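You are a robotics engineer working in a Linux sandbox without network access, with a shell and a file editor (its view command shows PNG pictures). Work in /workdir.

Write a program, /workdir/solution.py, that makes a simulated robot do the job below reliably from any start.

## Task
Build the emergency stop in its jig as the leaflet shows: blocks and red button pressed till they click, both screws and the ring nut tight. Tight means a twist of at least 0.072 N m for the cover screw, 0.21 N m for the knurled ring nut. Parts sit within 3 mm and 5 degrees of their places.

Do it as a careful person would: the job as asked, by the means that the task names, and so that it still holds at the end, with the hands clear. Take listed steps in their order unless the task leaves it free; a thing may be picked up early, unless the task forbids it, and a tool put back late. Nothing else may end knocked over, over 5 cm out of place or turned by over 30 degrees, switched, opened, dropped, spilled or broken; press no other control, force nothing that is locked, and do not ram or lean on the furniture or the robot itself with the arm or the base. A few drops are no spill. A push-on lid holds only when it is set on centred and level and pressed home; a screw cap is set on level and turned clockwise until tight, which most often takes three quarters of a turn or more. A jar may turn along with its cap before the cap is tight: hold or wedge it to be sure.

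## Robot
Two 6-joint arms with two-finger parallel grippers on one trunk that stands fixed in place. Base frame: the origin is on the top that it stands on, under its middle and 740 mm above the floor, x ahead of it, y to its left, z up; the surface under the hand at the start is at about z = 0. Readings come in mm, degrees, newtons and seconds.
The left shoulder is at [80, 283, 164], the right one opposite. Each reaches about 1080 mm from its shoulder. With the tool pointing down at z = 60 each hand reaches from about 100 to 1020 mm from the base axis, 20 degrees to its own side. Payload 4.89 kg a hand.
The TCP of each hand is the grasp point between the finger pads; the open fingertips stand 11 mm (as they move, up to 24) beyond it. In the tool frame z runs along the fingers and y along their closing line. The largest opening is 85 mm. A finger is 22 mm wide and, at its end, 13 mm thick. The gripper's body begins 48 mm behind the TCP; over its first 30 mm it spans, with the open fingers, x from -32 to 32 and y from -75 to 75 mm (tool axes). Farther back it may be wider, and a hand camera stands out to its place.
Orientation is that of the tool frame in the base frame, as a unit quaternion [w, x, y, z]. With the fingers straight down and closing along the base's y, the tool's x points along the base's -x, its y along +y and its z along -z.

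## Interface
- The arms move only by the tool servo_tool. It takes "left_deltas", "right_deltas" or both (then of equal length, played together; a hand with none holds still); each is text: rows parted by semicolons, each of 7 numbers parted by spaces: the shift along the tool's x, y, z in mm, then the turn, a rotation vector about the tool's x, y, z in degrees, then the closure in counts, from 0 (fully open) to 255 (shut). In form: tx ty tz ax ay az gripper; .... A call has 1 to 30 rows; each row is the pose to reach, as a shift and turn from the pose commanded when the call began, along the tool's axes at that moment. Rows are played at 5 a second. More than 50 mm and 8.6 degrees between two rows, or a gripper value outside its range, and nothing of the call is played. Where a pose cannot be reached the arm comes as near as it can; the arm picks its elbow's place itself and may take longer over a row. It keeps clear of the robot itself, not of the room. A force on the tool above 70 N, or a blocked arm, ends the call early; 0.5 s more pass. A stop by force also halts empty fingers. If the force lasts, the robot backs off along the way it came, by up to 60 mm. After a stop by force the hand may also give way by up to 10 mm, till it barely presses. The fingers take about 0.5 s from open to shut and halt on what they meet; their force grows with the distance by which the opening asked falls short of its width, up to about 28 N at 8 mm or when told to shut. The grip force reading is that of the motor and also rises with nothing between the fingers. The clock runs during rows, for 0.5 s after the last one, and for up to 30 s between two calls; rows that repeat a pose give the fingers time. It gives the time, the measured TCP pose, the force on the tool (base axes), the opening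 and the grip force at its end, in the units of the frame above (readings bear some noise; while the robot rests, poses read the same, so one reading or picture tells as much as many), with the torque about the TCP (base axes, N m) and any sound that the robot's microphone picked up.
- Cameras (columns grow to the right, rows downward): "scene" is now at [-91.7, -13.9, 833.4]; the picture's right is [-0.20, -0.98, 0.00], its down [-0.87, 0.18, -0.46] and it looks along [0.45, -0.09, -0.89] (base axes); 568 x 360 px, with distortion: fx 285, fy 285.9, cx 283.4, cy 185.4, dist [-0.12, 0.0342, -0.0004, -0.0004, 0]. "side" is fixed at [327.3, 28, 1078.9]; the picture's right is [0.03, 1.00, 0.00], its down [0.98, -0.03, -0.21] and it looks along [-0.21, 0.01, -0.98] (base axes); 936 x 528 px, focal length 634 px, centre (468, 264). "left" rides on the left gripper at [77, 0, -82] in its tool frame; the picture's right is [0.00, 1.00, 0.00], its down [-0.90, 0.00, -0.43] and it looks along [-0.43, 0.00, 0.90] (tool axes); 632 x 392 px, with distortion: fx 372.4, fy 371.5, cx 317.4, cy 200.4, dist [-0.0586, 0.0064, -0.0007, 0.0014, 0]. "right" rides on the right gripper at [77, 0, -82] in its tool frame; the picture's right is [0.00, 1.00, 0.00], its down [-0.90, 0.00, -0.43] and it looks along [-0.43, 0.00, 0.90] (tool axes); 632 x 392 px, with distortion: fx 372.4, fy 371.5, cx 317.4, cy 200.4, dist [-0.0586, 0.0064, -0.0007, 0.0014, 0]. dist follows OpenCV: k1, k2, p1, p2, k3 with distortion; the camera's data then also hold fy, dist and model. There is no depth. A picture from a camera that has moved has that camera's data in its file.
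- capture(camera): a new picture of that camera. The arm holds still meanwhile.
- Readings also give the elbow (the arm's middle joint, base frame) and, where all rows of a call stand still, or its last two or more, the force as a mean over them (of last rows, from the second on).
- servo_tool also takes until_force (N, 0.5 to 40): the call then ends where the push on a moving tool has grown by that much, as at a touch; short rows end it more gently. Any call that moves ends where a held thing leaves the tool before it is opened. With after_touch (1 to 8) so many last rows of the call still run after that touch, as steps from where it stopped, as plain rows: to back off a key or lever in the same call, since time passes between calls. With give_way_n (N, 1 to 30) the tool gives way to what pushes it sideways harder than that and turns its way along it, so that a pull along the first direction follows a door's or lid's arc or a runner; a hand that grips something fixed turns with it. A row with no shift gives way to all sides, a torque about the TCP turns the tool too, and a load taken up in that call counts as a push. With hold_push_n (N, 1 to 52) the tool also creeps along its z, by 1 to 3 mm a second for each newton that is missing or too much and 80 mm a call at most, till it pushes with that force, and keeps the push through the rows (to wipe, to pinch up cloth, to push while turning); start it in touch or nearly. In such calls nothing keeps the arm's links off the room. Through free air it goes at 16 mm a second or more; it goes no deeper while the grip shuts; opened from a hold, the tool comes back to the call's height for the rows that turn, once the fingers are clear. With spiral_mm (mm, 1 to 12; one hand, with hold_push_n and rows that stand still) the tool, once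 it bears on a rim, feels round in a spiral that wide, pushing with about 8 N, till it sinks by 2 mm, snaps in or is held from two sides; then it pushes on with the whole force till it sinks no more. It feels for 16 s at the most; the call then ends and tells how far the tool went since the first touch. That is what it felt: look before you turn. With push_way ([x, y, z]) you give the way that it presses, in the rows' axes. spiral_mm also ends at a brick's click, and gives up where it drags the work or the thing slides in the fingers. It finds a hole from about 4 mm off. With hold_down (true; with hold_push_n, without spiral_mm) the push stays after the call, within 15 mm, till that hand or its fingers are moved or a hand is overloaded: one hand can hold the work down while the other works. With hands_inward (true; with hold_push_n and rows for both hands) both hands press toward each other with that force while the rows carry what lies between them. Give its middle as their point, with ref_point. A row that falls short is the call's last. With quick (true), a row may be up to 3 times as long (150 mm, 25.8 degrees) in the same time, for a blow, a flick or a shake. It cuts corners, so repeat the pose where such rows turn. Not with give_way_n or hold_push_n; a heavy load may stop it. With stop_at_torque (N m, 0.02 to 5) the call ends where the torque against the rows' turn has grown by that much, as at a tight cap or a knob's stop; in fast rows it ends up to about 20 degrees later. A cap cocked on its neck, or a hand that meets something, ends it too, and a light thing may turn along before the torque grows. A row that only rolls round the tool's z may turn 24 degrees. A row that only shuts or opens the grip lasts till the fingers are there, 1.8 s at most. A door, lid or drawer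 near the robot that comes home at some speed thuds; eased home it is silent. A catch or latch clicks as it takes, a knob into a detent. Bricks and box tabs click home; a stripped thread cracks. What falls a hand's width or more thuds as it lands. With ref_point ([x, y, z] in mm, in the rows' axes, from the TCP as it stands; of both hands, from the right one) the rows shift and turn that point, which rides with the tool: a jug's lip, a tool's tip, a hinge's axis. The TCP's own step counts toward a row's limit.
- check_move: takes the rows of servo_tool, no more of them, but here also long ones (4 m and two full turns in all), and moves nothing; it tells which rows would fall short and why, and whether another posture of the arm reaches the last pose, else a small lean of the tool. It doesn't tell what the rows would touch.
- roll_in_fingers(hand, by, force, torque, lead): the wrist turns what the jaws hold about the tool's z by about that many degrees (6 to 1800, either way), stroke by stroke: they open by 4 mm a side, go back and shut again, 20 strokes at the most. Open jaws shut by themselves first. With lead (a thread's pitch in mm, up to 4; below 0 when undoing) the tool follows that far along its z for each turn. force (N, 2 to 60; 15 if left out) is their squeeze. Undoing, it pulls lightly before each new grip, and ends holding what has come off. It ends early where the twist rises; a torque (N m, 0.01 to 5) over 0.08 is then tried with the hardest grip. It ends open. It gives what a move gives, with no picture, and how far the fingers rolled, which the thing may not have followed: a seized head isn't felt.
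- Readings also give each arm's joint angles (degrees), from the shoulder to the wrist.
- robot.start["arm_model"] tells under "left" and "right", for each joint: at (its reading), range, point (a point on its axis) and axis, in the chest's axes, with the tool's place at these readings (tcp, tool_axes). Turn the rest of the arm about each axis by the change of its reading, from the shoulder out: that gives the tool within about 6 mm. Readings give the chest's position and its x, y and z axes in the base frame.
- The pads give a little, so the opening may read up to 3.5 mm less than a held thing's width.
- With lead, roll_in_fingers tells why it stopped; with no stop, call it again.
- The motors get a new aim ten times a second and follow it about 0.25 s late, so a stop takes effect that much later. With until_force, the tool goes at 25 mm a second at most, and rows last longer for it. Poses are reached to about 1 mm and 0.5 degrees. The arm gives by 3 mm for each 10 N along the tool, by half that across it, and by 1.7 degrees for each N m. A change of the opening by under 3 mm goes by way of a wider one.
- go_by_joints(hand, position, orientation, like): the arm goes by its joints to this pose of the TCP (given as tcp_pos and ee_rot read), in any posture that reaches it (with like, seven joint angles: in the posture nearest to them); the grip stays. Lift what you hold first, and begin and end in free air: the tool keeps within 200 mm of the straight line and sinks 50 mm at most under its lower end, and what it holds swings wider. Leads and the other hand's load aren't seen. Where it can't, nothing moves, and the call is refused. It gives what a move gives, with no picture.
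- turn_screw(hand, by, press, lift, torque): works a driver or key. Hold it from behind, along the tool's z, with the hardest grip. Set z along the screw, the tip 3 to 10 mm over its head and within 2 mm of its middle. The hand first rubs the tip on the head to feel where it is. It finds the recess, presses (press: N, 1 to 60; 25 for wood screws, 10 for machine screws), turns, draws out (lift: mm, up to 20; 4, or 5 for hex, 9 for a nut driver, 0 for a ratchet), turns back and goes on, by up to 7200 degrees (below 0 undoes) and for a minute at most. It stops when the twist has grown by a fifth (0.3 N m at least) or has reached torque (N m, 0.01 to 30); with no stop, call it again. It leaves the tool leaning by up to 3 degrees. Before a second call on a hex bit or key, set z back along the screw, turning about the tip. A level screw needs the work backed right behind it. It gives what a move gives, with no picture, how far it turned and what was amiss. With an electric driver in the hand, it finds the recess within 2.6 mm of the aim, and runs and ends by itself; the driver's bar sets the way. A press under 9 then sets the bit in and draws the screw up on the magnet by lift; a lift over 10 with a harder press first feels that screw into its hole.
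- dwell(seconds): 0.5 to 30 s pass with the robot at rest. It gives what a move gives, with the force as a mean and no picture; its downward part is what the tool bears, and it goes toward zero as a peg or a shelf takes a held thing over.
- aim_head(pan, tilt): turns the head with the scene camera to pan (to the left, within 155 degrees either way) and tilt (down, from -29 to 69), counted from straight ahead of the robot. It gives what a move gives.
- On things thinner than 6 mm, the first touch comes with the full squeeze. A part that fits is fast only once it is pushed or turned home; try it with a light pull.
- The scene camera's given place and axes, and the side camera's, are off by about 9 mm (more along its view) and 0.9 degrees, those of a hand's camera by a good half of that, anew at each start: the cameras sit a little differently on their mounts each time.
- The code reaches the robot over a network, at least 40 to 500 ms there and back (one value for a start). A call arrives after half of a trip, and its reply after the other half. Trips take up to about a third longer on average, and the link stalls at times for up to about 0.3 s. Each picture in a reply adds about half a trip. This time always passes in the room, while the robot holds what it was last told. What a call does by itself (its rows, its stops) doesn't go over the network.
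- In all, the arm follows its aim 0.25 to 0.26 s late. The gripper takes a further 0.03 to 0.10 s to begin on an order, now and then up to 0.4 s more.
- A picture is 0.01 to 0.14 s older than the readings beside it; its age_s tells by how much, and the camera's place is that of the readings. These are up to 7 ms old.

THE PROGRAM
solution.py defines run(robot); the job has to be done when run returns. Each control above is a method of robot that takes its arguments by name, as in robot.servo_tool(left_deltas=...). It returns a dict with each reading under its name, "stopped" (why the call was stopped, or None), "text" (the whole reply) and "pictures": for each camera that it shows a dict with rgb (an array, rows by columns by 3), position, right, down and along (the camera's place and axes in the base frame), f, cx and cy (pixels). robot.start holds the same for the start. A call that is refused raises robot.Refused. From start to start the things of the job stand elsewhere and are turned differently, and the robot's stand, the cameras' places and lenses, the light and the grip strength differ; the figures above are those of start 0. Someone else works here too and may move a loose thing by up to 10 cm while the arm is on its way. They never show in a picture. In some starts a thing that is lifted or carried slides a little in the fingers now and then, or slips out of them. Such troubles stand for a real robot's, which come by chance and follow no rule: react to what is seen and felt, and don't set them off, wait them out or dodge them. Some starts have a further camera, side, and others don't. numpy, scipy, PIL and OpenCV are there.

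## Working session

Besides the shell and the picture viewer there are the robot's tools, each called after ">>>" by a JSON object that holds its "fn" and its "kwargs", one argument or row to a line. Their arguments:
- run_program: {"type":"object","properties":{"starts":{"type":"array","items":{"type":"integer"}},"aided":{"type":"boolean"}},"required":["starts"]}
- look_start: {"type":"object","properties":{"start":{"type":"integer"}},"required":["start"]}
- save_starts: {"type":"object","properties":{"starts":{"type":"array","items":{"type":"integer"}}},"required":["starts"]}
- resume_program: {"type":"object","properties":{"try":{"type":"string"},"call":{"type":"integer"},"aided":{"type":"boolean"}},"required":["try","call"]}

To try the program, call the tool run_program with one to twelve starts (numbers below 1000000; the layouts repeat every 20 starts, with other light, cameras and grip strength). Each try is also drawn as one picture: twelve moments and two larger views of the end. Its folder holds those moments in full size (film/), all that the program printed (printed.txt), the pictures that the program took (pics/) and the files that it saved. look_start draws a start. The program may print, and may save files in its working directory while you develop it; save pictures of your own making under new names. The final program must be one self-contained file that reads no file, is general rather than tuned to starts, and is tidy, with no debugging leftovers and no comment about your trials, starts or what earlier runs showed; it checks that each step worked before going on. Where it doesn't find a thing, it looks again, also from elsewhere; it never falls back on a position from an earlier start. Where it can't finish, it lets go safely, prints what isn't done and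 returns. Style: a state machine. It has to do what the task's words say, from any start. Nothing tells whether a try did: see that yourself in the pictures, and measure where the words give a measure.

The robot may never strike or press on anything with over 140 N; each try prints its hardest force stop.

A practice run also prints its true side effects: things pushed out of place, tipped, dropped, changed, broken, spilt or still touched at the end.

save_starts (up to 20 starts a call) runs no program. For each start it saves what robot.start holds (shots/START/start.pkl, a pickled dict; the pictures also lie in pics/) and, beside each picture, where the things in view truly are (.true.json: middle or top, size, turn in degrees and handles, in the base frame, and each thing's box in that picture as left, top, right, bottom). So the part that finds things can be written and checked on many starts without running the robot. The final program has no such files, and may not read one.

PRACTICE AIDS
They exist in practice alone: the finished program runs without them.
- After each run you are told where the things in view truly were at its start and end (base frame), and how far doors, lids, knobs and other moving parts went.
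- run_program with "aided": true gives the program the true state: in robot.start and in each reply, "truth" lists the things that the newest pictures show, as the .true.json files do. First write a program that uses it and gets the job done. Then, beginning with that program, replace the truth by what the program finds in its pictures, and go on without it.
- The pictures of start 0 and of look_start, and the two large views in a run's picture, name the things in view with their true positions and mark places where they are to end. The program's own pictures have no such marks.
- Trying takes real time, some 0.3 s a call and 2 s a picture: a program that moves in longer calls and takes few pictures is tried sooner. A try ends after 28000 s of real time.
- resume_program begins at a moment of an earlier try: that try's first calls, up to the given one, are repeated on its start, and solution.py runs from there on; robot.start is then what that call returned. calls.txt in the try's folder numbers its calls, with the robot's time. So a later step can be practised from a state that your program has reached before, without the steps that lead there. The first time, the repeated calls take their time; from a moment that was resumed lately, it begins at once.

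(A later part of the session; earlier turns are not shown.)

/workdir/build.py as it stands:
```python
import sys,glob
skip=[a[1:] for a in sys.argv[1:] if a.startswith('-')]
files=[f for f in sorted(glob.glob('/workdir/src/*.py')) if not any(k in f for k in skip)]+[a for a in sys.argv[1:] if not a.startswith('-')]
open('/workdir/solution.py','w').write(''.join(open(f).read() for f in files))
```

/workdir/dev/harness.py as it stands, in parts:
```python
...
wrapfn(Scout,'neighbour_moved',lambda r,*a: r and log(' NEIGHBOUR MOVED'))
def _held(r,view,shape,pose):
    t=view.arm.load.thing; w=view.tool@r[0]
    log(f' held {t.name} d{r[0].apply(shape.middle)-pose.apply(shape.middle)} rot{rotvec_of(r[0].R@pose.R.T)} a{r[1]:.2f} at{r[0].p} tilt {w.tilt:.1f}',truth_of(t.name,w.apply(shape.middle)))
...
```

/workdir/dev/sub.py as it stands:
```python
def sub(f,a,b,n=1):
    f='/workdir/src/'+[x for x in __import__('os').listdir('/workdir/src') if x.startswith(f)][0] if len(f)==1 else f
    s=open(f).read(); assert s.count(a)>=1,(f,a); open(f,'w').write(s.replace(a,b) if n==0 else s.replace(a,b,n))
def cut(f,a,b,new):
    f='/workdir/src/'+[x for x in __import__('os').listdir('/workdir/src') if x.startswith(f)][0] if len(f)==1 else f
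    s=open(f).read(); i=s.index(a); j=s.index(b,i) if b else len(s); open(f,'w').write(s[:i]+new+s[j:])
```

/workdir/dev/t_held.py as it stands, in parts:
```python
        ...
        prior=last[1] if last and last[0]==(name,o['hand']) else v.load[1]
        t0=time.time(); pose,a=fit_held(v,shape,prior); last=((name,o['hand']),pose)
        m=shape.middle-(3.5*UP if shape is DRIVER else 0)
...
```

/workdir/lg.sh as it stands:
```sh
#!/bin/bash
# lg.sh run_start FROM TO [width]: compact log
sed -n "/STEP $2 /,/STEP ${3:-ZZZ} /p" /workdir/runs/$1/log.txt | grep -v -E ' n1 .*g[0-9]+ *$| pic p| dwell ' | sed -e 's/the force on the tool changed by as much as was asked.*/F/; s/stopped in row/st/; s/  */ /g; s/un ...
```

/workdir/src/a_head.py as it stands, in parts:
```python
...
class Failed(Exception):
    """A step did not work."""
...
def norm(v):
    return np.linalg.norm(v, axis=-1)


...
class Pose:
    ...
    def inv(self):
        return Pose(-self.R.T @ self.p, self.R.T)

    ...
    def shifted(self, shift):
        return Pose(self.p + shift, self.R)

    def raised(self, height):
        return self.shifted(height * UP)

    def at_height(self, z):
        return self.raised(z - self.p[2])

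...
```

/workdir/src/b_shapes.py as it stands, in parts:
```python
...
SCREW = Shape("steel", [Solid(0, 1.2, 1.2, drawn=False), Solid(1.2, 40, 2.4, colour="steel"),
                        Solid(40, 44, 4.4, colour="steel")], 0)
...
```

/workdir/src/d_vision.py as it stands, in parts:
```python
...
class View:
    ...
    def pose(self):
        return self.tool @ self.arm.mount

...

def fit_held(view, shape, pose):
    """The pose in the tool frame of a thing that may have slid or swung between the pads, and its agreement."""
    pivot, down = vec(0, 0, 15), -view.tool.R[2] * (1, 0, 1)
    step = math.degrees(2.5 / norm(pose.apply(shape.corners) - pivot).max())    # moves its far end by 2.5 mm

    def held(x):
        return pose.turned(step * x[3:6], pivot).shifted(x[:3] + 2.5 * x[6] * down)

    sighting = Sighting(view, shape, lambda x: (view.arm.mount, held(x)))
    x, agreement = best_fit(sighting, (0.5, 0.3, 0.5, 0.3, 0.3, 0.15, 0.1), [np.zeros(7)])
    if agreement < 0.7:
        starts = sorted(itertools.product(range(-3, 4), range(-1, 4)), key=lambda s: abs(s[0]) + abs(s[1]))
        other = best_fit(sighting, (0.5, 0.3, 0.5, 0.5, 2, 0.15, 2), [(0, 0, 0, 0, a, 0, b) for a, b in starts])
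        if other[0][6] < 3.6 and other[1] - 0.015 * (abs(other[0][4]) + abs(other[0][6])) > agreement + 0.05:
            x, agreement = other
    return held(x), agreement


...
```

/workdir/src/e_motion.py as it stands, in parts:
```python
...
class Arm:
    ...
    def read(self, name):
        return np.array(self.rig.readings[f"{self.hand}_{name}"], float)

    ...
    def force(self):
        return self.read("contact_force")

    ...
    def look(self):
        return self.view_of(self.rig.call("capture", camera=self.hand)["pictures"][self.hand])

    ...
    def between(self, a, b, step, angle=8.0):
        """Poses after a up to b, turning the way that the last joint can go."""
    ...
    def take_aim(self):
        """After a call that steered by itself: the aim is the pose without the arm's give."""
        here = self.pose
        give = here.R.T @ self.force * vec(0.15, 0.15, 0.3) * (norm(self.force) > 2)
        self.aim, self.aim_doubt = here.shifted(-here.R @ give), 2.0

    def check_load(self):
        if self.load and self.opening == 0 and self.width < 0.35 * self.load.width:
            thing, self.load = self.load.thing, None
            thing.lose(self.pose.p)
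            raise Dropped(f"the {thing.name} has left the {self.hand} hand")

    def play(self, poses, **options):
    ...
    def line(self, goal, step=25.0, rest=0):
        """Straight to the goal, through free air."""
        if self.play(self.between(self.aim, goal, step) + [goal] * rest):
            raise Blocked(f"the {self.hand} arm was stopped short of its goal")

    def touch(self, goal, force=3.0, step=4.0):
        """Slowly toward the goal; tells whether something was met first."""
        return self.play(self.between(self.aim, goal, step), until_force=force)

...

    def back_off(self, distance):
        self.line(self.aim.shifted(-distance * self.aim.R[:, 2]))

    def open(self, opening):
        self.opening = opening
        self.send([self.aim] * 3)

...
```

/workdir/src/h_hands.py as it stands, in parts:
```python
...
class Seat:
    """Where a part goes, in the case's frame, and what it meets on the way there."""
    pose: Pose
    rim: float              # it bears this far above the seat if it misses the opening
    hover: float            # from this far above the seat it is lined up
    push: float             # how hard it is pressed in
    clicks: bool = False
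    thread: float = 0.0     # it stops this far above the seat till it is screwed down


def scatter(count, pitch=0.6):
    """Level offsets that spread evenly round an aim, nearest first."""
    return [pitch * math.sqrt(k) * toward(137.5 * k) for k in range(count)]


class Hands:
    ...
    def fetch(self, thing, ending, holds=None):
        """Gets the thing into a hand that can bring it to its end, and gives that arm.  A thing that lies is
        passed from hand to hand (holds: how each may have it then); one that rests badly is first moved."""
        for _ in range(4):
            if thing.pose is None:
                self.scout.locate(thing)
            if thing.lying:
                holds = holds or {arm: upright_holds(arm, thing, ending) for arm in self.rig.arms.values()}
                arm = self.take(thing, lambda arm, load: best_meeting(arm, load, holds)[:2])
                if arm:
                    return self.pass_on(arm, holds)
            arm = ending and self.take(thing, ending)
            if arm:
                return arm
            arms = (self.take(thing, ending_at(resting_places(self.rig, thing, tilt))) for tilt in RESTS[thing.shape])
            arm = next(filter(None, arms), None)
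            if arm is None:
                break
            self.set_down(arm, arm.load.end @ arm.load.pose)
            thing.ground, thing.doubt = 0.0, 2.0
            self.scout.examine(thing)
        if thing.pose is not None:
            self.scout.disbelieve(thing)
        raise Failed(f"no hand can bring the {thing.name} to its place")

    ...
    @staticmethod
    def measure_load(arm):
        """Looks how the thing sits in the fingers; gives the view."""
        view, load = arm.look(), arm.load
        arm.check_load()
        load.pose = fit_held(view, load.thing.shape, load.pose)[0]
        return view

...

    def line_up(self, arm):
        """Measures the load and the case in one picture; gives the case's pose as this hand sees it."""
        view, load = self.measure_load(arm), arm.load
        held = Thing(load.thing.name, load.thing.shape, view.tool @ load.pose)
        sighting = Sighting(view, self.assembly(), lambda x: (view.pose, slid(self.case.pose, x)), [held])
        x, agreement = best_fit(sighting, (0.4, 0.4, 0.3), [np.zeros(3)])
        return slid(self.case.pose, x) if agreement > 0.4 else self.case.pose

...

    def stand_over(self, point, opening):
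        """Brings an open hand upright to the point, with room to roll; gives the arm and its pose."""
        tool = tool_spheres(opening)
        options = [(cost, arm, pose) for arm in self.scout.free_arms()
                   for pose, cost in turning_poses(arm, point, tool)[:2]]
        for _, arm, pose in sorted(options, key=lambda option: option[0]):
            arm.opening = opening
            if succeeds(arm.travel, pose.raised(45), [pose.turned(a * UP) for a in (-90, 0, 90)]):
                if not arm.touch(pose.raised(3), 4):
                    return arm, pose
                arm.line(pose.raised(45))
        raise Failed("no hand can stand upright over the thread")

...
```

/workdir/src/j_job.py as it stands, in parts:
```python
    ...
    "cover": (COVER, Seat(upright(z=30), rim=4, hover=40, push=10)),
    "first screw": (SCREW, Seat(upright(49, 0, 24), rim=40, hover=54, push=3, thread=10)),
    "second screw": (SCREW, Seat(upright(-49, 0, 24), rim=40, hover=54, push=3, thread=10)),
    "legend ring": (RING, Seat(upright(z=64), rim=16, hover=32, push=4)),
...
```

```bash
cd /workdir && export OMP_NUM_THREADS=1 OPENBLAS_NUM_THREADS=1; python3 - <<'E'
exec(open('/workdir/dev/sub.py').read())
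sub('d','''def fit_held(view, shape, pose):
    """The pose in the tool frame of a thing that may have slid or swung between the pads, and its agreement."""''',
'''def fit_held(view, shape, pose, search):
    """The pose in the tool frame of a thing between the pads, and its agreement.
    With search, it may have slid or swung by several mm."""''')
sub('d','    if agreement < 0.7:\n        starts = sorted(','    if search and agreement < 0.7:\n        starts = sorted(')
sub('h','''    def measure_load(arm):
        """Looks how the thing sits in the fingers; gives the view."""
        view, load = arm.look(), arm.load
        arm.check_load()
        load.pose = fit_held(view, load.thing.shape, load.pose)[0]
''','''    def measure_load(arm, in_doubt=False):
        """Looks how the thing sits in the fingers; gives the view.
        A screw's tip is easily mistaken for a hole behind it, so it is searched for only in doubt."""
        view, load = arm.look(), arm.load
        arm.check_load()
        load.pose = fit_held(view, load.thing.shape, load.pose, in_doubt or load.thing.shape is not SCREW)[0]
''')
sub('h','''    def line_up(self, arm):''','''    def line_up(self, arm, in_doubt=False):''')
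sub('h','view, load = self.measure_load(arm), arm.load','view, load = self.measure_load(arm, in_doubt), arm.load')
sub('h','''    thread: float = 0.0     # it stops this far above the seat till it is screwed down
''','''    thread: float = 0.0     # it stops this far above the seat till it is screwed down
    slack: float = 2.5      # within this of its stop it counts as in
''')
cut('h','''        for _ in range(4):
            end = self.line_up(arm) @ place''','''    def stand_over''','''        silent = 0
        for turn_count in range(5):
            end = self.line_up(arm, turn_count > 2) @ place @ arm.load.pose.inv()
            arm.line(end.raised(seat.hover))
            clear, clicks = end.raised(seat.rim + 3), self.rig.clicks
            if arm.touch(clear):
                clear = clear.at_height(arm.aim.p[2] + 3)
            for offset in scatter(8, 0.6 + 0.15 * turn_count):
                arm.line(clear.shifted(offset))
                down = self.press_in(arm, seat, end.p[2] + seat.thread)
                if self.rig.clicks > clicks if seat.clicks else down:
                    return
                arm.draw_up(clear.p[2])
                silent += down
                if silent > 2:
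                    break
            arm.line(arm.aim.at_height(end.p[2] + seat.hover), 6)
            if silent > 2:
                raise Failed(f"the {arm.load.thing.name} does not click")
        raise Failed(f"the {arm.load.thing.name} does not go into its place")

    def press_in(self, arm, seat, bottom):
        """Presses the load straight down, harder once it is past the rim; tells whether it has got down."""
        clicks = self.rig.clicks
        for push in (seat.push, 2 * seat.push):
            arm.touch(arm.aim.at_height(bottom - 3 - 0.4 * push), push, 1.5)
            height = arm.pose.p[2] - bottom
            if height + seat.thread > seat.rim - 2.5 or (self.rig.clicks > clicks if seat.clicks else height < 2.5):
                break
        return height < seat.slack

''')
sub('h','turn_count','attempt') if False else None
s=open('/workdir/src/h_hands.py').read().replace('turn_count','attempt'); open('/workdir/src/h_hands.py','w').write(s)
sub('e','''    def back_off(self, distance):''','''    def draw_up(self, z):
        """Straight up to this height, yielding sideways so that a wedged load does not lift what it is in."""
        if norm(self.force[:2]) < 2:
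            return self.line(self.aim.at_height(z), 6)
        self.play(self.between(self.aim, self.aim.at_height(z), 2), give_way_n=1.5)
        self.take_aim()
        self.line(self.aim.at_height(z), 6)

    def back_off(self, distance):''')
sub('j','rim=40, hover=54, push=3, thread=10)),\n    "second','rim=40, hover=54, push=3, thread=10, slack=8)),\n    "second')
sub('j','rim=40, hover=54, push=3, thread=10)),\n    "legend','rim=40, hover=54, push=3, thread=10, slack=8)),\n    "legend')
E
sed -i 's/def _held(r,view,shape,pose):/def _held(r,view,shape,pose,search):/; s/lambda r,self,arm: log(. case.,/lambda r,self,arm,*a: log(" case",/' dev/harness.py; sed -i 's/fit_held(v,shape,prior)/fit_held(v,shape,prior,True)/' dev/t_held.py; grep -n "wrapfn(Hands,'line_up'" dev/harness.py; grep -n 'fit_held' dev/*.py | cut -c1-120; sed -n '/def insert/,/def stand_over/p' src/h_hands.py
```

```text
57:wrapfn(Hands,'line_up',lambda r,self,arm,*a: log(" case",np.round(r.p-self.case.pose.p,2).tolist(),round(r.yaw-self.case.pose.yaw,2)))
dev/harness.py:55:wrapfn(None,'fit_held',_held)
dev/t_held.py:14:        t0=time.time(); pose,a=fit_held(v,shape,prior,True); last=((name,o['hand']),pose)
dev/t_screw.py:5:    pose,a=fit_held(v,SCREW,prior)
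    def insert(self, arm, seat, place):
        """Lowers the load into its seat (place: the seat's pose, turned the way that the hand holds it).
        Where it bears on the rim, it is lifted and tried a little aside."""
        arm.travel((self.case.pose @ place @ arm.load.pose.inv()).raised(seat.hover))
        silent = 0
        for attempt in range(5):
            end = self.line_up(arm, attempt > 2) @ place @ arm.load.pose.inv()
            arm.line(end.raised(seat.hover))
            clear, clicks = end.raised(seat.rim + 3), self.rig.clicks
            if arm.touch(clear):
                clear = clear.at_height(arm.aim.p[2] + 3)
            for offset in scatter(8, 0.6 + 0.15 * attempt):
                arm.line(clear.shifted(offset))
                down = self.press_in(arm, seat, end.p[2] + seat.thread)
                if self.rig.clicks > clicks if seat.clicks else down:
                    return
                arm.draw_up(clear.p[2])
                silent += down
                if silent > 2:
                    break
            arm.line(arm.aim.at_height(end.p[2] + seat.hover), 6)
            if silent > 2:
                raise Failed(f"the {arm.load.thing.name} does not click")
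        raise Failed(f"the {arm.load.thing.name} does not go into its place")

    def press_in(self, arm, seat, bottom):
        """Presses the load straight down, harder once it is past the rim; tells whether it has got down."""
        clicks = self.rig.clicks
        for push in (seat.push, 2 * seat.push):
            arm.touch(arm.aim.at_height(bottom - 3 - 0.4 * push), push, 1.5)
            height = arm.pose.p[2] - bottom
            if height + seat.thread > seat.rim - 2.5 or (self.rig.clicks > clicks if seat.clicks else height < 2.5):
                break
        return height < seat.slack

    def stand_over(self, point, opening):
```

```bash
cd /workdir && python3 - <<'E'
exec(open('/workdir/dev/sub.py').read())
sub('h','''                if silent > 2:
                    break
            arm.line(arm.aim.at_height(end.p[2] + seat.hover), 6)
            if silent > 2:
                raise Failed(f"the {arm.load.thing.name} does not click")
''','''                if silent > 2:
                    raise Failed(f"the {arm.load.thing.name} goes down but does not click")
            arm.line(arm.aim.at_height(end.p[2] + seat.hover), 6)
''')
E
python3 build.py dev/harness.py && python3 -c "import ast;ast.parse(open('solution.py').read())"
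```

```text
(no output)
```

>>> {"fn": "run_program", "kwargs": {
  "starts": [2,3,8,11,14,16,18,19,102,103,108,117],
  "aided": true
}}

```text
start 2: the program ran to its end; ended at 1115 s after 436 calls; force stops 0; side effects: none; picture: runs/040_start2/film.png
truly, at the start (base frame, mm): switch cover middle [32.0, -181.0, 25.0], turned 91.0 degrees; legend ring middle [142.0, 165.0, 44.0], turned 90.0 degrees; contact block middle [287.0, -156.0, 21.0], turned 77.0 degrees; contact block middle [-49.0, -133.0, 21.0], turned 75.0 degrees; terminal block middle [265.0, -93.0, 20.0], turned -158.0 degrees; cover screw middle [210.0, 150.0, 27.0], turned -90.0 degrees; cover screw middle [210.0, 190.0, 27.0], turned -90.0 degrees; knurled ring nut middle [141.0, 256.0, 36.0], turned -96.0 degrees; mushroom button middle [205.0, 245.0, 38.0], turned -90.0 degrees
truly, at the end (base frame, mm): switch cover middle [170.0, -50.0, 55.0], turned 90.0 degrees; legend ring middle [142.0, 165.0, 44.0], turned 90.0 degrees; contact block middle [170.0, -41.0, 31.0], turned 90.0 degrees; contact block middle [170.0, -59.0, 31.0], turned 90.0 degrees; terminal block middle [170.0, -19.0, 30.0], turned -90.0 degrees; cover screw middle [170.0, -1.0, 46.0], turned -150.0 degrees; cover screw middle [165.0, 22.0, 21.0], turned -73.0 degrees; knurled ring nut middle [141.0, 256.0, 36.0], turned -96.0 degrees; mushroom button middle [205.0, 245.0, 38.0], turned -90.0 degrees; cross screwdriver middle [57.0, 198.0, 15.0], turned 78.0 degrees; leaflet middle [-196.0, -12.0, 133.0], turned 90.0 degrees
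Trouble with setting in the second screw: the second screw has left the right hand
Trouble with setting in the second screw: the second screw is nowhere to be seen
Trouble with setting in the second screw: no hand can bring the second screw to its place
Trouble with setting in the second screw: the second screw is nowhere to be seen
Not done: setting in the second screw, running the second screw down, tightening the first screw, tightening the second screw, putting the screwdriver back, the legend ring, setting on the ring nut, tightening the ring nut, the red button, the last look at the switch.

start 3: the program ran to its end; ended at 1388 s after 471 calls; force stops 0; side effects: none; picture: runs/040_start3/film.png
truly, at the start (base frame, mm): switch cover middle [179.0, 265.0, 25.0], turned -65.0 degrees; legend ring middle [158.0, -165.0, 44.0], turned -90.0 degrees; contact block middle [16.0, 130.0, 21.0], turned -22.0 degrees; contact block middle [265.0, 68.0, 21.0], turned 130.0 degrees; terminal block middle [82.0, 302.0, 20.0], turned -158.0 degrees; knurled ring nut middle [161.0, -239.0, 36.0], turned 93.0 degrees; mushroom button middle [95.0, -245.0, 38.0], turned 90.0 degrees; leaflet middle [519.0, 36.0, 133.0], turned -95.0 degrees
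truly, at the end (base frame, mm): switch cover middle [131.0, 50.0, 55.0], turned 90.0 degrees; legend ring middle [130.0, 50.0, 66.0], turned -90.0 degrees; contact block middle [130.0, 59.0, 31.0], turned -90.0 degrees; contact block middle [130.0, 41.0, 31.0], turned -90.0 degrees; terminal block middle [130.0, 19.0, 30.0], turned 90.0 degrees; cover screw middle [130.0, 99.0, 46.0], turned 107.0 degrees; cover screw middle [130.0, 1.0, 46.0], turned -45.0 degrees; knurled ring nut middle [131.0, 50.0, 73.0], turned 109.0 degrees; mushroom button middle [131.0, 50.0, 85.0], turned 93.0 degrees; switch case middle [130.0, 49.0, 20.0], turned -90.0 degrees; cross screwdriver middle [257.0, -222.0, 15.0], turned -104.0 degrees; leaflet middle [519.0, 36.0, 133.0], turned -95.0 degrees
The emergency stop is built.

start 8: the program did not end by itself; ended at 32087 s after 26031 calls; force stops 0; side effects: sb case tipped; sb case was pushed out of place; sb driver is still touched; picture: runs/040_start8/film.png
truly, at the start (base frame, mm): switch cover middle [85.0, -219.0, 25.0], turned 134.0 degrees; legend ring middle [142.0, 165.0, 44.0], turned 90.0 degrees; contact block middle [192.0, -266.0, 21.0], turned -154.0 degrees; contact block middle [253.0, -245.0, 21.0], turned -23.0 degrees; terminal block middle [268.0, -116.0, 20.0], turned 136.0 degrees; knurled ring nut middle [152.0, 226.0, 36.0], turned -90.0 degrees; mushroom button middle [205.0, 245.0, 38.0], turned -90.0 degrees
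truly, at the end (base frame, mm): switch cover middle [135.0, -49.0, 59.0], turned 90.0 degrees; legend ring middle [142.0, 165.0, 44.0], turned 90.0 degrees; contact block middle [151.0, -41.0, 44.0], turned -90.0 degrees; contact block middle [154.0, -59.0, 44.0], turned 90.0 degrees; terminal block middle [155.0, -19.0, 44.0], turned -90.0 degrees; cover screw middle [142.0, -99.0, 53.0], turned 108.0 degrees; cover screw middle [142.0, -1.0, 53.0], turned 100.0 degrees; knurled ring nut middle [152.0, 226.0, 36.0], turned -90.0 degrees; mushroom button middle [205.0, 245.0, 38.0], turned -90.0 degrees; cross screwdriver middle [-9.0, -146.0, 139.0], turned 97.0 degrees; leaflet middle [-177.0, -96.0, 133.0], turned 90.0 degrees; switch case middle [163.0, -48.0, 38.0], turned 90.0 degrees
Trouble with tightening the first screw: the screwdriver has left the right hand

start 11: the program ran to its end; ended at 1435 s after 468 calls; force stops 0; side effects: none; picture: runs/040_start11/film.png
truly, at the start (base frame, mm): switch cover middle [306.0, -444.0, 25.0], turned 21.0 degrees; legend ring middle [192.0, 115.0, 44.0], turned 90.0 degrees; contact block middle [83.0, -195.0, 21.0], turned -59.0 degrees; contact block middle [179.0, -215.0, 21.0], turned 24.0 degrees; terminal block middle [58.0, -111.0, 20.0], turned -163.0 degrees; knurled ring nut middle [196.0, 195.0, 36.0], turned -89.0 degrees; mushroom button middle [255.0, 195.0, 38.0], turned -90.0 degrees; switch case middle [220.0, -99.0, 20.0], turned 90.0 degrees
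truly, at the end (base frame, mm): switch cover middle [219.0, -100.0, 55.0], turned 90.0 degrees; legend ring middle [220.0, -101.0, 66.0], turned 88.0 degrees; contact block middle [220.0, -109.0, 31.0], turned 90.0 degrees; contact block middle [220.0, -91.0, 31.0], turned 90.0 degrees; terminal block middle [220.0, -69.0, 30.0], turned -90.0 degrees; cover screw middle [220.0, -51.0, 46.0], turned -102.0 degrees; cover screw middle [220.0, -149.0, 46.0], turned 110.0 degrees; knurled ring nut middle [219.0, -100.0, 73.0], turned 106.0 degrees; mushroom button middle [219.0, -100.0, 85.0], turned -95.0 degrees; switch case middle [220.0, -99.0, 20.0], turned 90.0 degrees; cross screwdriver middle [100.0, 130.0, 15.0], turned 88.0 degrees; leaflet middle [-171.0, -179.0, 133.0], turned 89.0 degrees
Trouble with tightening the first screw: the screwdriver has left the left hand
The emergency stop is built.

start 14: the program ran to its end; ended at 1157 s after 379 calls; force stops 0; side effects: none; picture: runs/040_start14/film.png
truly, at the start (base frame, mm): switch cover middle [271.0, 350.0, 25.0], turned -1.0 degrees; legend ring middle [158.0, -65.0, 44.0], turned -90.0 degrees; contact block middle [280.0, 128.0, 21.0], turned -174.0 degrees; contact block middle [-4.0, 159.0, 21.0], turned 168.0 degrees; terminal block middle [24.0, 259.0, 20.0], turned -56.0 degrees; knurled ring nut middle [161.0, -132.0, 36.0], turned 89.0 degrees; mushroom button middle [95.0, -145.0, 38.0], turned 90.0 degrees; leaflet middle [449.0, 42.0, 133.0], turned -82.0 degrees; cross screwdriver middle [246.0, -111.0, 15.0], turned -81.0 degrees; switch case middle [130.0, 149.0, 20.0], turned -90.0 degrees
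truly, at the end (base frame, mm): switch cover middle [130.0, 150.0, 55.0], turned -90.0 degrees; legend ring middle [130.0, 150.0, 66.0], turned -90.0 degrees; contact block middle [131.0, 141.0, 31.0], turned 90.0 degrees; contact block middle [130.0, 159.0, 31.0], turned 91.0 degrees; terminal block middle [130.0, 119.0, 30.0], turned -90.0 degrees; cover screw middle [130.0, 101.0, 46.0], turned -40.0 degrees; cover screw middle [130.0, 199.0, 46.0], turned 112.0 degrees; knurled ring nut middle [130.0, 150.0, 73.0], turned -109.0 degrees; mushroom button middle [130.0, 150.0, 85.0], turned 90.0 degrees; switch case middle [130.0, 149.0, 20.0], turned -90.0 degrees; cross screwdriver middle [247.0, -114.0, 15.0], turned -82.0 degrees; leaflet middle [449.0, 42.0, 133.0], turned -82.0 degrees
The emergency stop is built.

start 16: the program ran to its end; ended at 1176 s after 394 calls; force stops 0; side effects: none; picture: runs/040_start16/film.png
truly, at the start (base frame, mm): switch cover middle [90.0, -115.0, 25.0], turned 49.0 degrees; legend ring middle [192.0, 215.0, 44.0], turned 90.0 degrees; contact block middle [253.0, -402.0, 21.0], turned -58.0 degrees; contact block middle [317.0, -174.0, 21.0], turned 114.0 degrees; terminal block middle [218.0, 97.0, 20.0], turned 54.0 degrees; knurled ring nut middle [188.0, 280.0, 36.0], turned -126.0 degrees; mushroom button middle [255.0, 295.0, 38.0], turned -90.0 degrees
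truly, at the end (base frame, mm): switch cover middle [220.0, 0.0, 55.0], turned 90.0 degrees; legend ring middle [192.0, 215.0, 44.0], turned 90.0 degrees; contact block middle [220.0, 9.0, 31.0], turned -90.0 degrees; contact block middle [220.0, -9.0, 31.0], turned -90.0 degrees; terminal block middle [220.0, 31.0, 30.0], turned 90.0 degrees; cover screw middle [220.0, 49.0, 46.0], turned 104.0 degrees; cover screw middle [220.0, -49.0, 46.0], turned 109.0 degrees; knurled ring nut middle [188.0, 280.0, 36.0], turned -126.0 degrees; mushroom button middle [255.0, 295.0, 38.0], turned -90.0 degrees; cross screwdriver middle [222.0, -78.0, 163.0], turned 92.0 degrees; switch case middle [220.0, 1.0, 20.0], turned 90.0 degrees; leaflet middle [-174.0, 49.0, 133.0], turned 86.0 degrees
Trouble with the first contact block: the first contact block has left the left hand
Trouble with putting the screwdriver back: the hands find no place to pass the screwdriver on
Trouble with emptying the left hand: the hands find no place to pass the screwdriver on
Trouble with putting the screwdriver back: the hands find no place to pass the screwdriver on
Trouble with emptying the left hand: the hands find no place to pass the screwdriver on
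Trouble with putting the screwdriver back: the hands find no place to pass the screwdriver on
Trouble with emptying the left hand: the hands find no place to pass the screwdriver on
Trouble with putting the screwdriver back: the hands find no place to pass the screwdriver on
Trouble with emptying the left hand: the hands find no place to pass the screwdriver on
Not done: putting the screwdriver back, the legend ring, setting on the ring nut, tightening the ring nut, the red button, the last look at the switch.

start 18: the program ran to its end; ended at 902 s after 335 calls; force stops 0; side effects: none; picture: runs/040_start18/film.png
truly, at the start (base frame, mm): switch cover middle [263.0, 54.0, 25.0], turned 52.0 degrees; legend ring middle [158.0, -165.0, 44.0], turned -90.0 degrees; contact block middle [62.0, 242.0, 21.0], turned 28.0 degrees; contact block middle [218.0, 215.0, 21.0], turned -34.0 degrees; terminal block middle [31.0, 87.0, 20.0], turned 19.0 degrees; knurled ring nut middle [154.0, -241.0, 36.0], turned 73.0 degrees; mushroom button middle [95.0, -245.0, 38.0], turned 90.0 degrees; cross screwdriver middle [307.0, -180.0, 15.0], turned -55.0 degrees; leaflet middle [517.0, 54.0, 133.0], turned -87.0 degrees
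truly, at the end (base frame, mm): switch cover middle [263.0, 54.0, 25.0], turned 52.0 degrees; legend ring middle [158.0, -165.0, 44.0], turned -90.0 degrees; contact block middle [139.0, 41.0, 40.0], turned -91.0 degrees; contact block middle [141.0, 59.0, 39.0], turned -90.0 degrees; terminal block middle [140.0, 19.0, 39.0], turned 91.0 degrees; knurled ring nut middle [154.0, -241.0, 36.0], turned 73.0 degrees; mushroom button middle [95.0, -245.0, 38.0], turned 90.0 degrees; switch case middle [145.0, 48.0, 28.0], turned -90.0 degrees
Trouble with the terminal block: the terminal block goes down but does not click
Trouble with emptying the right hand: the terminal block has left the right hand
Trouble with the terminal block: the terminal block is nowhere to be seen
Trouble with the terminal block: no hand can bring the terminal block to its place
Trouble with the terminal block: the terminal block is nowhere to be seen
Not done: the terminal block, the cover, setting in the first screw, running the first screw down, setting in the second screw, running the second screw down, tightening the first screw, tightening the second screw, putting the screwdriver back, the legend ring, setting on the ring nut, tightening the ring nut, the red button, the last look at the switch.

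start 19: the program ran to its end; ended at 1184 s after 423 calls; force stops 0; side effects: none; picture: runs/040_start19/film.png
truly, at the start (base frame, mm): switch cover middle [161.0, 244.0, 25.0], turned -97.0 degrees; legend ring middle [158.0, -165.0, 44.0], turned -90.0 degrees; contact block middle [334.0, 222.0, 21.0], turned 28.0 degrees; contact block middle [234.0, 153.0, 21.0], turned -123.0 degrees; terminal block middle [270.0, 2.0, 20.0], turned -40.0 degrees; knurled ring nut middle [155.0, -238.0, 36.0], turned 91.0 degrees; mushroom button middle [95.0, -245.0, 38.0], turned 90.0 degrees; leaflet middle [512.0, 101.0, 133.0], turned -82.0 degrees; cross screwdriver middle [237.0, -174.0, 15.0], turned -99.0 degrees
truly, at the end (base frame, mm): switch cover middle [130.0, 50.0, 55.0], turned 91.0 degrees; legend ring middle [130.0, 49.0, 66.0], turned -90.0 degrees; contact block middle [130.0, 41.0, 31.0], turned 90.0 degrees; contact block middle [130.0, 59.0, 31.0], turned -90.0 degrees; terminal block middle [130.0, 19.0, 30.0], turned -89.0 degrees; cover screw middle [130.0, 1.0, 46.0], turned -11.0 degrees; cover screw middle [130.0, 99.0, 46.0], turned -102.0 degrees; knurled ring nut middle [130.0, 50.0, 73.0], turned -104.0 degrees; mushroom button middle [130.0, 50.0, 85.0], turned 91.0 degrees; switch case middle [130.0, 48.0, 20.0], turned -90.0 degrees; cross screwdriver middle [236.0, -178.0, 15.0], turned -99.0 degrees; leaflet middle [512.0, 101.0, 133.0], turned -82.0 degrees
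The emergency stop is built.

start 102: the program did not end by itself; ended at 31115 s after 28871 calls; force stops 0; side effects: sb case tipped; sb case was pushed out of place; sb driver is still touched; picture: runs/040_start102/film.png
truly, at the start (base frame, mm): switch cover middle [32.0, -181.0, 25.0], turned 91.0 degrees; legend ring middle [142.0, 165.0, 44.0], turned 90.0 degrees; contact block middle [287.0, -156.0, 21.0], turned 77.0 degrees; contact block middle [-49.0, -133.0, 21.0], turned 75.0 degrees; terminal block middle [265.0, -93.0, 20.0], turned -158.0 degrees; cover screw middle [210.0, 190.0, 27.0], turned -90.0 degrees; knurled ring nut middle [141.0, 256.0, 36.0], turned -96.0 degrees; mushroom button middle [205.0, 245.0, 38.0], turned -90.0 degrees
truly, at the end (base frame, mm): switch cover middle [135.0, -50.0, 59.0], turned 90.0 degrees; legend ring middle [142.0, 165.0, 44.0], turned 90.0 degrees; contact block middle [154.0, -59.0, 44.0], turned -90.0 degrees; contact block middle [151.0, -41.0, 44.0], turned 90.0 degrees; terminal block middle [155.0, -19.0, 44.0], turned -90.0 degrees; cover screw middle [142.0, -99.0, 54.0], turned 106.0 degrees; cover screw middle [142.0, -1.0, 54.0], turned 100.0 degrees; knurled ring nut middle [141.0, 256.0, 36.0], turned -96.0 degrees; mushroom button middle [205.0, 245.0, 38.0], turned -90.0 degrees; cross screwdriver middle [-7.0, -145.0, 140.0], turned 100.0 degrees; leaflet middle [-196.0, -12.0, 133.0], turned 90.0 degrees; switch case middle [163.0, -49.0, 37.0], turned 90.0 degrees

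start 103: the program ran to its end; ended at 1465 s after 564 calls; force stops 0; side effects: none; picture: runs/040_start103/film.png
truly, at the start (base frame, mm): switch cover middle [179.0, 265.0, 25.0], turned -65.0 degrees; legend ring middle [158.0, -165.0, 44.0], turned -90.0 degrees; contact block middle [16.0, 130.0, 21.0], turned -22.0 degrees; contact block middle [265.0, 68.0, 21.0], turned 130.0 degrees; terminal block middle [82.0, 302.0, 20.0], turned -158.0 degrees; knurled ring nut middle [161.0, -239.0, 36.0], turned 93.0 degrees; mushroom button middle [95.0, -245.0, 38.0], turned 90.0 degrees; leaflet middle [519.0, 36.0, 133.0], turned -95.0 degrees; cross screwdriver middle [256.0, -220.0, 15.0], turned -103.0 degrees; switch case middle [130.0, 49.0, 20.0], turned -90.0 degrees
truly, at the end (base frame, mm): switch cover middle [131.0, 50.0, 55.0], turned 90.0 degrees; legend ring middle [131.0, 50.0, 66.0], turned -91.0 degrees; contact block middle [130.0, 59.0, 31.0], turned -90.0 degrees; contact block middle [130.0, 41.0, 31.0], turned -90.0 degrees; cover screw middle [130.0, 1.0, 46.0], turned 107.0 degrees; cover screw middle [130.0, 99.0, 46.0], turned 104.0 degrees; knurled ring nut middle [131.0, 50.0, 73.0], turned 3.0 degrees; mushroom button middle [131.0, 50.0, 85.0], turned 91.0 degrees; switch case middle [130.0, 48.0, 20.0], turned -90.0 degrees; cross screwdriver middle [259.0, -219.0, 8.0], turned -105.0 degrees; leaflet middle [519.0, 36.0, 133.0], turned -95.0 degrees
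Trouble with the second contact block: the second contact block has left the left hand
Trouble with tightening the first screw: the screwdriver has left the right hand
Trouble with setting on the ring nut: the ring nut has left the left hand
The emergency stop is built.

start 108: the program ran to its end; ended at 3173 s after 2271 calls; force stops 0; side effects: sb case tipped; sb case was pushed out of place; picture: runs/040_start108/film.png
truly, at the start (base frame, mm): switch cover middle [85.0, -219.0, 25.0], turned 134.0 degrees; legend ring middle [142.0, 165.0, 44.0], turned 90.0 degrees; contact block middle [192.0, -266.0, 21.0], turned -154.0 degrees; contact block middle [253.0, -245.0, 21.0], turned -23.0 degrees; terminal block middle [268.0, -116.0, 20.0], turned 136.0 degrees; cover screw middle [210.0, 150.0, 27.0], turned -90.0 degrees; cover screw middle [210.0, 190.0, 27.0], turned -90.0 degrees; knurled ring nut middle [152.0, 226.0, 36.0], turned -90.0 degrees; mushroom button middle [205.0, 245.0, 38.0], turned -90.0 degrees
truly, at the end (base frame, mm): switch cover middle [136.0, -50.0, 60.0], turned 90.0 degrees; legend ring middle [142.0, 165.0, 44.0], turned 90.0 degrees; contact block middle [152.0, -42.0, 44.0], turned -91.0 degrees; contact block middle [154.0, -59.0, 44.0], turned 90.0 degrees; terminal block middle [155.0, -19.0, 44.0], turned -90.0 degrees; cover screw middle [143.0, -1.0, 54.0], turned 107.0 degrees; cover screw middle [143.0, -99.0, 54.0], turned 105.0 degrees; knurled ring nut middle [152.0, 226.0, 36.0], turned -90.0 degrees; mushroom button middle [205.0, 245.0, 38.0], turned -90.0 degrees; cross screwdriver middle [156.0, -149.0, 15.0], turned 166.0 degrees; switch case middle [163.0, -49.0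, 37.0], turned 90.0 degrees; leaflet middle [-177.0, -96.0, 133.0], turned 90.0 degrees
Trouble with tightening the second screw: the screwdriver has left the left hand
Trouble with tightening the second screw: no hand can bring the screwdriver to its place
Trouble with tightening the second screw: the screwdriver is nowhere to be seen
Trouble with tightening the second screw: no hand can bring the screwdriver to its place
Not done: tightening the second screw, putting the screwdriver back, the legend ring, setting on the ring nut, tightening the ring nut, the red button, the last look at the switch.

start 117: the program ran to its end; ended at 1831 s after 770 calls; force stops 0; side effects: none; picture: runs/040_start117/film.png
truly, at the start (base frame, mm): switch cover middle [267.0, -263.0, 25.0], turned -63.0 degrees; legend ring middle [142.0, 165.0, 44.0], turned 90.0 degrees; contact block middle [315.0, -386.0, 21.0], turned 92.0 degrees; contact block middle [105.0, -292.0, 21.0], turned 167.0 degrees; terminal block middle [84.0, -178.0, 20.0], turned 117.0 degrees; cover screw middle [210.0, 150.0, 27.0], turned -90.0 degrees; cover screw middle [210.0, 190.0, 27.0], turned -90.0 degrees; knurled ring nut middle [146.0, 248.0, 36.0], turned 27.0 degrees; mushroom button middle [205.0, 245.0, 38.0], turned -90.0 degrees; switch case middle [170.0, -49.0, 20.0], turned 90.0 degrees
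truly, at the end (base frame, mm): switch cover middle [170.0, -51.0, 55.0], turned -90.0 degrees; legend ring middle [170.0, -50.0, 66.0], turned 89.0 degrees; contact block middle [170.0, -41.0, 31.0], turned -90.0 degrees; contact block middle [170.0, -59.0, 31.0], turned -90.0 degrees; terminal block middle [170.0, -19.0, 30.0], turned -90.0 degrees; cover screw middle [170.0, -99.0, 46.0], turned 89.0 degrees; cover screw middle [170.0, -1.0, 46.0], turned 106.0 degrees; knurled ring nut middle [170.0, -51.0, 73.0], turned -139.0 degrees; mushroom button middle [170.0, -51.0, 85.0], turned -89.0 degrees; switch case middle [170.0, -49.0, 20.0], turned 90.0 degrees; cross screwdriver middle [22.0, 206.0, 15.0], turned 63.0 degrees; leaflet middle [-189.0, 82.0, 133.0], turned 94.0 degrees
The emergency stop is built.
```

```bash
cd /workdir; ls -la runs/040_start8/log.txt; ./lg.sh 040_start8 TIGHTEN_FIRST_SCREW ZZZ 200 | head -90 | cut -c1-190
```

```text
-rw-r--r-- 1 agent agent 1348487 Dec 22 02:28 runs/040_start8/log.txt
STEP TIGHTEN_FIRST_SCREW call 183 t715 real 920
 grip screwdriver right y76 l8 w33 o51.0 c45 end [ 239.4 -123.7 319.5] y-60 l48
 #184 t721 l n16 [-162.5 232.9 430.6] y-64 l0.4 F[-0.5 -0.3 -0.2] w19.3 g0 
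 #185 t727 r n20 [118.1 34.2 238.3] y75 l0.2 F[-0.3 1.5 0.8] w51.2 g0 
 #186 t730 r n9 [ 25.4 203.4 100.3] y76 l8.1 F[0.5 0.3 0.3] w51.2 g0 
 confirm screwdriver [ 30.6 228. 13.7] y-104.0 t88 TRUE [ 31. 228. 15.] y77.0 t0 err [-0.4 0. -1.3]
 NEIGHBOUR MOVED
 grip screwdriver right y76 l8 w33 o51.0 c31 end [300. 51.1 149.5] y-90 l48
 #188 t736 r n3 [ 24.5 202.3 101.5] y76 l8.1 F[0. 0.2 0.2] w51.2 g0 
 confirm screwdriver [ 30.6 228. 13.7] y-104.0 t88 TRUE [ 31. 228. 15.] y77.0 t0 err [-0.4 0. -1.3]
 #190 t744 r n19 [ 21.3 191.8 25.9] y76 l8.2 F[0.5 0.4 0.3] w51.2 g0 {'uf': 4} 
 #191 t745 r n3 [ 21.4 191.8 26.1] y76 l8.2 F[0.5 0.5 0. ] w32.3 g38 
 #192 t747 r n5 [ 21.4 191.3 70.9] y76 l8.3 F[-0.5 -2.6 -0.2] w32.3 g39 
 #193 t754 r n27 [290. 56.8 147. ] y-84 l45.7 F[ 0. 0. -1.3] w32.3 g39 
 #194 t756 r n3 [300. 51.5 149.4] y-90 l47.8 F[-0.4 0. -0.3] w0.0 g30 st 3 (right hand): the held thing left the tool; the commanded pose is now the measured one
PRINT Trouble with tightening the first screw: the screwdriver has left the right hand
STEP TIGHTEN_FIRST_SCREW call 194 t756 real 956
 #195 t760 r n8 [300.4 58.2 114.5] y-90 l0.3 F[-0.3 -0.6 -0.4] w84.8 g0 
 finds screwdriver []
 spot screwdriver False
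 #197 t765 r n14 [293.5 52.9 114.7] y0 l0.1 F[0.2 0.2 0.2] w84.8 g0 
 finds screwdriver [(0.74, 0.41)]
 spot screwdriver (array([307. , 98.9, 13.7]), 94, 88)
 #199 t768 r n4 [291.5 100.3 146.7] y0 l0.1 F[ 0. -0.1 0. ] w84.8 g0 
 #201 t773 r n14 [308.6 114.2 146.7] y-90 l0.3 F[-0.1 -0.1 -0.8] w84.8 g0 
 #203 t778 r n21 [306.5 86.4 146.8] y75 l0.4 F[-0.6 -0.5 0.1] w84.8 g0 
 #204 t780 r n4 [306. 83.9 146.6] y90 l0.0 F[ 0.2 -0.7 0. ] w84.8 g0 
 examine screwdriver [307.3 100.2 13.7] y95.1 t88 TRUE [308. 98. 15.] y-84.0 t0 err [-0.7 2.2 -1.3]
 grip screwdriver right y95 l0 w33 o51.0 c25 end [300. 53.7 238. ] y90 l44
 #206 t786 r n4 [304.2 137.8 101.5] y95 l0.3 F[ 0. -0.8 0.4] w50.9 g0 
 confirm screwdriver [307.5 99.3 13.7] y95.2 t88 TRUE [308. 98. 15.] y-84.0 t0 err [-0.5 1.3 -1.3]
 #208 t793 r n19 [303.4 137.7 26.4] y95 l0.4 F[-0.2 -1.1 0. ] w50.9 g0 {'uf': 4} 
 #209 t794 r n3 [303.3 137.8 26.6] y95 l0.1 F[0.5 0. 0.1] w33.1 g39 
 #210 t796 r n5 [303.5 137.3 71.4] y95 l0.1 F[-0.2 -0.3 -1.7] w33.1 g39 
 #211 t800 r n12 [282.2 59.3 237.8] y60 l43.6 F[ 0.3 -0.1 -0.5] w33.1 g39 
 held screwdriver d[ 0.4 -0.3 -0.1] rot[ 0.1 -0.3 -0.4] a0.48 at[140.4 -1. 17.5] tilt 43.7 TRUE [272. 40. 202.] y-119.0 t43 err [ 0.8 2.1 -0.2]
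 #213 t808 l n26 [328.3 142.1 320.5] y-120 l43.7 F[ 1.2 1.1 -0.6] w51.3 g0 
 #214 t813 l n22 [299.5 90.5 259.5] y-120 l43.6 F[-0.8 -0.6 -0.4] w51.3 g0 {'uf': 4} 
 #215 t815 l n3 [299.6 90.6 259.6] y-120 l43.6 F[-0.2 0.4 0.2] w33.8 g38 
 #216 t816 r n3 [282.2 59.3 237.6] y60 l43.5 F[ 0.3 -0.3 0.3] w51.4 g0 
 #217 t818 r n4 [252.8 8.2 299.5] y60 l43.5 F[ 0.3 -0.4 -0.3] w51.4 g0 
 #218 t819 l n3 [299.6 90.3 259.3] y-120 l43.5 F[ 0.2 -0.3 0.2] w33.8 g39 
 #219 t823 r n11 [ 358. -170.4 430.3] y33 l0.2 F[ 0.3 0.4 -0.2] w51.4 g0 
 #220 t827 l n14 [169.9 -1.1 275.5] y-70 l0.3 F[-0.3 -0.1 -0.4] w33.8 g39 
 twist -0.000 wt 0.9 tip [ -0.2 0. 181.4] [-154.0, -148.0]
 held screwdriver d[1.9 0.5 0. ] rot[ 0.1 0.6 -0. ] a0.57 at[ 2.7 0.4 181.4] tilt 0.4 TRUE [171. -3. 194.] y-63.0 t87 err [-1.3 3.3 1.6]
 case [-0.21, -0.51, 0.0] -0.42
 #227 t836 l n3 [169.9 -2.2 265.3] y-70 l0.9 F[ 0. 0.7 -1.5] w33.8 g38 {'uf': 3.0} 
 #228 t840 l n19 [170.3 -1.9 249.2] y-70 l0.8 F[-0.3 -0.4 0.2] w33.8 g38 {'uf': 3} st 13 (left hand): F
 #229 t847 l n30 [170.4 -2.3 249. ] y-130 l0.9 F[-1.8 1. 7.1] w33.8 g39 {hp: 9, sat: 0.07} 
 twist 0.020 wt -7.8 tip [ 3.1 0.4 180.2] [-154.0, 152.0]
 #235 t859 l n30 [170.9 -2.2 248.9] y-166 l0.9 F[-0.9 -0.2 0.4] w33.8 g38 {hp: 9, sat: 0.07} st 19 (left hand): the torque grew by the amount asked; the commanded pose is now the measured on
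 twist 0.026 wt -0.4 tip [ 3.1 0.4 180.2] [-154.0, 120.0]
 #241 t866 l n2 [171.1 -2.5 248.8] y-169 l1.0 F[0.4 0.8 7.3] w33.8 g39 {hp: 9} 
 twist 0.086 wt -7.1 tip [ 3.1 0.4 180.2] [-154.0, 117.0]
 #247 t874 l n2 [170.9 -2.4 248.8] y-174 l0.9 F[ 0.3 -0.3 6.3] w33.8 g39 {hp: 9} 
 twist 0.106 wt -7.6 tip [ 3.1 0.4 180.2] [-154.0, 113.0]
 #253 t881 l n2 [171.3 -2.1 248.8] y-177 l0.9 F[-0.1 -0.8 6.8] w33.8 g38 {hp: 9} 
 twist 0.134 wt -6.9 tip [ 3.1 0.4 180.2] [-154.0, 109.0]
 #259 t889 l n2 [171.4 -2.7 248.8] y178 l1.0 F[-0.5 -0.4 9.7] w33.8 g38 {hp: 9} 
 twist 0.164 wt -9.9 tip [ 3.1 0.4 180.2] [-154.0, 105.0]
 #265 t896 l n2 [171.2 -2. 248.9] y-179 l0.7 F[0.8 0.4 1.5] w33.8 g38 
 #266 t898 l n4 [171.1 -2.7 253.8] y-179 l1.1 F[-0.5 0.8 -1.1] w33.8 g39 
 twist 0.024 wt 0.5 tip [ 3.1 0.4 180.2] [-154.0, 105.0]
STEP TIGHTEN_SECOND_SCREW call 271 t904 real 1131
 #272 t908 l n11 [168.8 -98.3 273.5] y-130 l0.8 F[-0.4 0.8 -0.2] w33.8 g38 
 twist 0.008 wt 0.8 tip [ 3.1 0.4 180.2] [-154.0, 105.0]
 held screwdriver d[-0.3 -0.3 0.6] rot[ 0.2 -0.6 -0. ] a0.59 at[ 1.7 -0.3 180.9] tilt 0.8 TRUE [ 167. -101. 192.] y-129.0 t86 err [2.1 3.1 2.2]
 case [-0.12, -0.64, 0.0] -0.37
 #279 t918 l n3 [169.8 -99.3 263.8] y-130 l0.8 F[ 0.7 -1.2 -1.2] w33.8 g39 {'uf': 3.0} 
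 #280 t921 l n19 [170.2 -99.3 249.8] y-130 l0.7 F[0.6 0.6 0. ] w33.8 g38 {'uf': 3} st 12 (left hand): F
 #281 t927 l n30 [ 170.3 -100. 249. ] y170 l0.7 F[ 0. 1. 10.3] w33.8 g39 {hp: 9, sat: 0.07} 
 twist 0.012 wt -9.7 tip [ 1.7 -0.3 180.8] [176.0, 105.0]
 #287 t939 l n30 [ 168.6 -100.4 248.9] y121 l0.6 F[ 0.2 -0.6 6.4] w33.8 g38 {hp: 9, sat: 0.07} left hand out of reach, approached as far as the arm can: row 25 (row 25: joint 6 at its end (1
 twist 0.014 wt -6.7 tip [ 1.7 -0.3 180.8] [129.0, 105.0]
 #293 t947 l n2 [ 167.9 -100.7 248.7] y121 l0.8 F[1.1 0.1 7.6] w33.8 g38 {hp: 9} left hand out of reach, approached as far as the arm can: row 1 (row 1: joint 6 at its end (1 is at the shoul
 twist 0.000 wt -6.9 tip [ 1.7 -0.3 180.8] [129.0, 105.0]
 #299 t954 l n2 [ 167.3 -101.5 248.8] y121 l0.9 F[1. 0.1 7.6] w33.8 g38 {hp: 9} left hand out of reach, approached as far as the arm can: row 1 (row 1: joint 6 at its end (1 is at the should
 twist -0.014 wt -7.9 tip [ 1.7 -0.3 180.8] [129.0, 105.0]
 #305 t961 l n2 [ 166.5 -101.6 248.7] y120 l1.2 F[1. 0.3 7.4] w33.8 g38 {hp: 9} left hand out of reach, approached as far as the arm can: row 1 (row 1: joint 6 at its end (1 is at the should
 twist 0.002 wt -7.3 tip [ 1.7 -0.3 180.8] [129.0, 105.0]
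 #311 t968 l n2 [ 164.8 -102.7 248.7] y120 l1.5 F[3.9 0.7 7. ] w33.8 g39 {hp: 9} left hand out of reach, approached as far as the arm can: row 1 (row 1: joint 6 at its end (1 is at the shoul
 twist 0.004 wt -7.9 tip [ 1.7 -0.3 180.8] [129.0, 105.0]
 #317 t976 l n2 [ 163.5 -103.3 248.6] y120 l1.9 F[4. 1.3 6.9] w33.8 g38 {hp: 9} left hand out of reach, approached as far as the arm can: row 1 (row 1: joint 6 at its end (1 is at the should
 twist -0.002 wt -7.4 tip [ 1.7 -0.3 180.8] [129.0, 105.0]
 #323 t983 l n2 [ 162.7 -103.4 248.6] y120 l2.0 F[4.5 0.8 6.9] w33.8 g38 {hp: 9} left hand out of reach, approached as far as the arm can: row 1 (row 1: joint 6 at its end (1 is at the shoul
 twist -0.008 wt -7.0 tip [ 1.7 -0.3 180.8] [130.0, 105.0]
 #329 t990 l n2 [ 161.7 -103.9 248.7] y120 l2.3 F[5.3 2.3 7. ] w33.8 g38 {hp: 9} left hand out of reach, approached as far as the arm can: row 1 (row 1: joint 6 at its end (1 is at the shoul
 twist -0.012 wt -7.0 tip [ 1.7 -0.3 180.8] [130.0, 106.0]
 #335 t997 l n2 [ 161. -104.5 248.5] y120 l2.3 F[4.8 1.9 7.6] w33.8 g39 {hp: 9} left hand out of reach, approached as far as the arm can: row 1 (row 1: joint 6 at its end (1 is at the should
```

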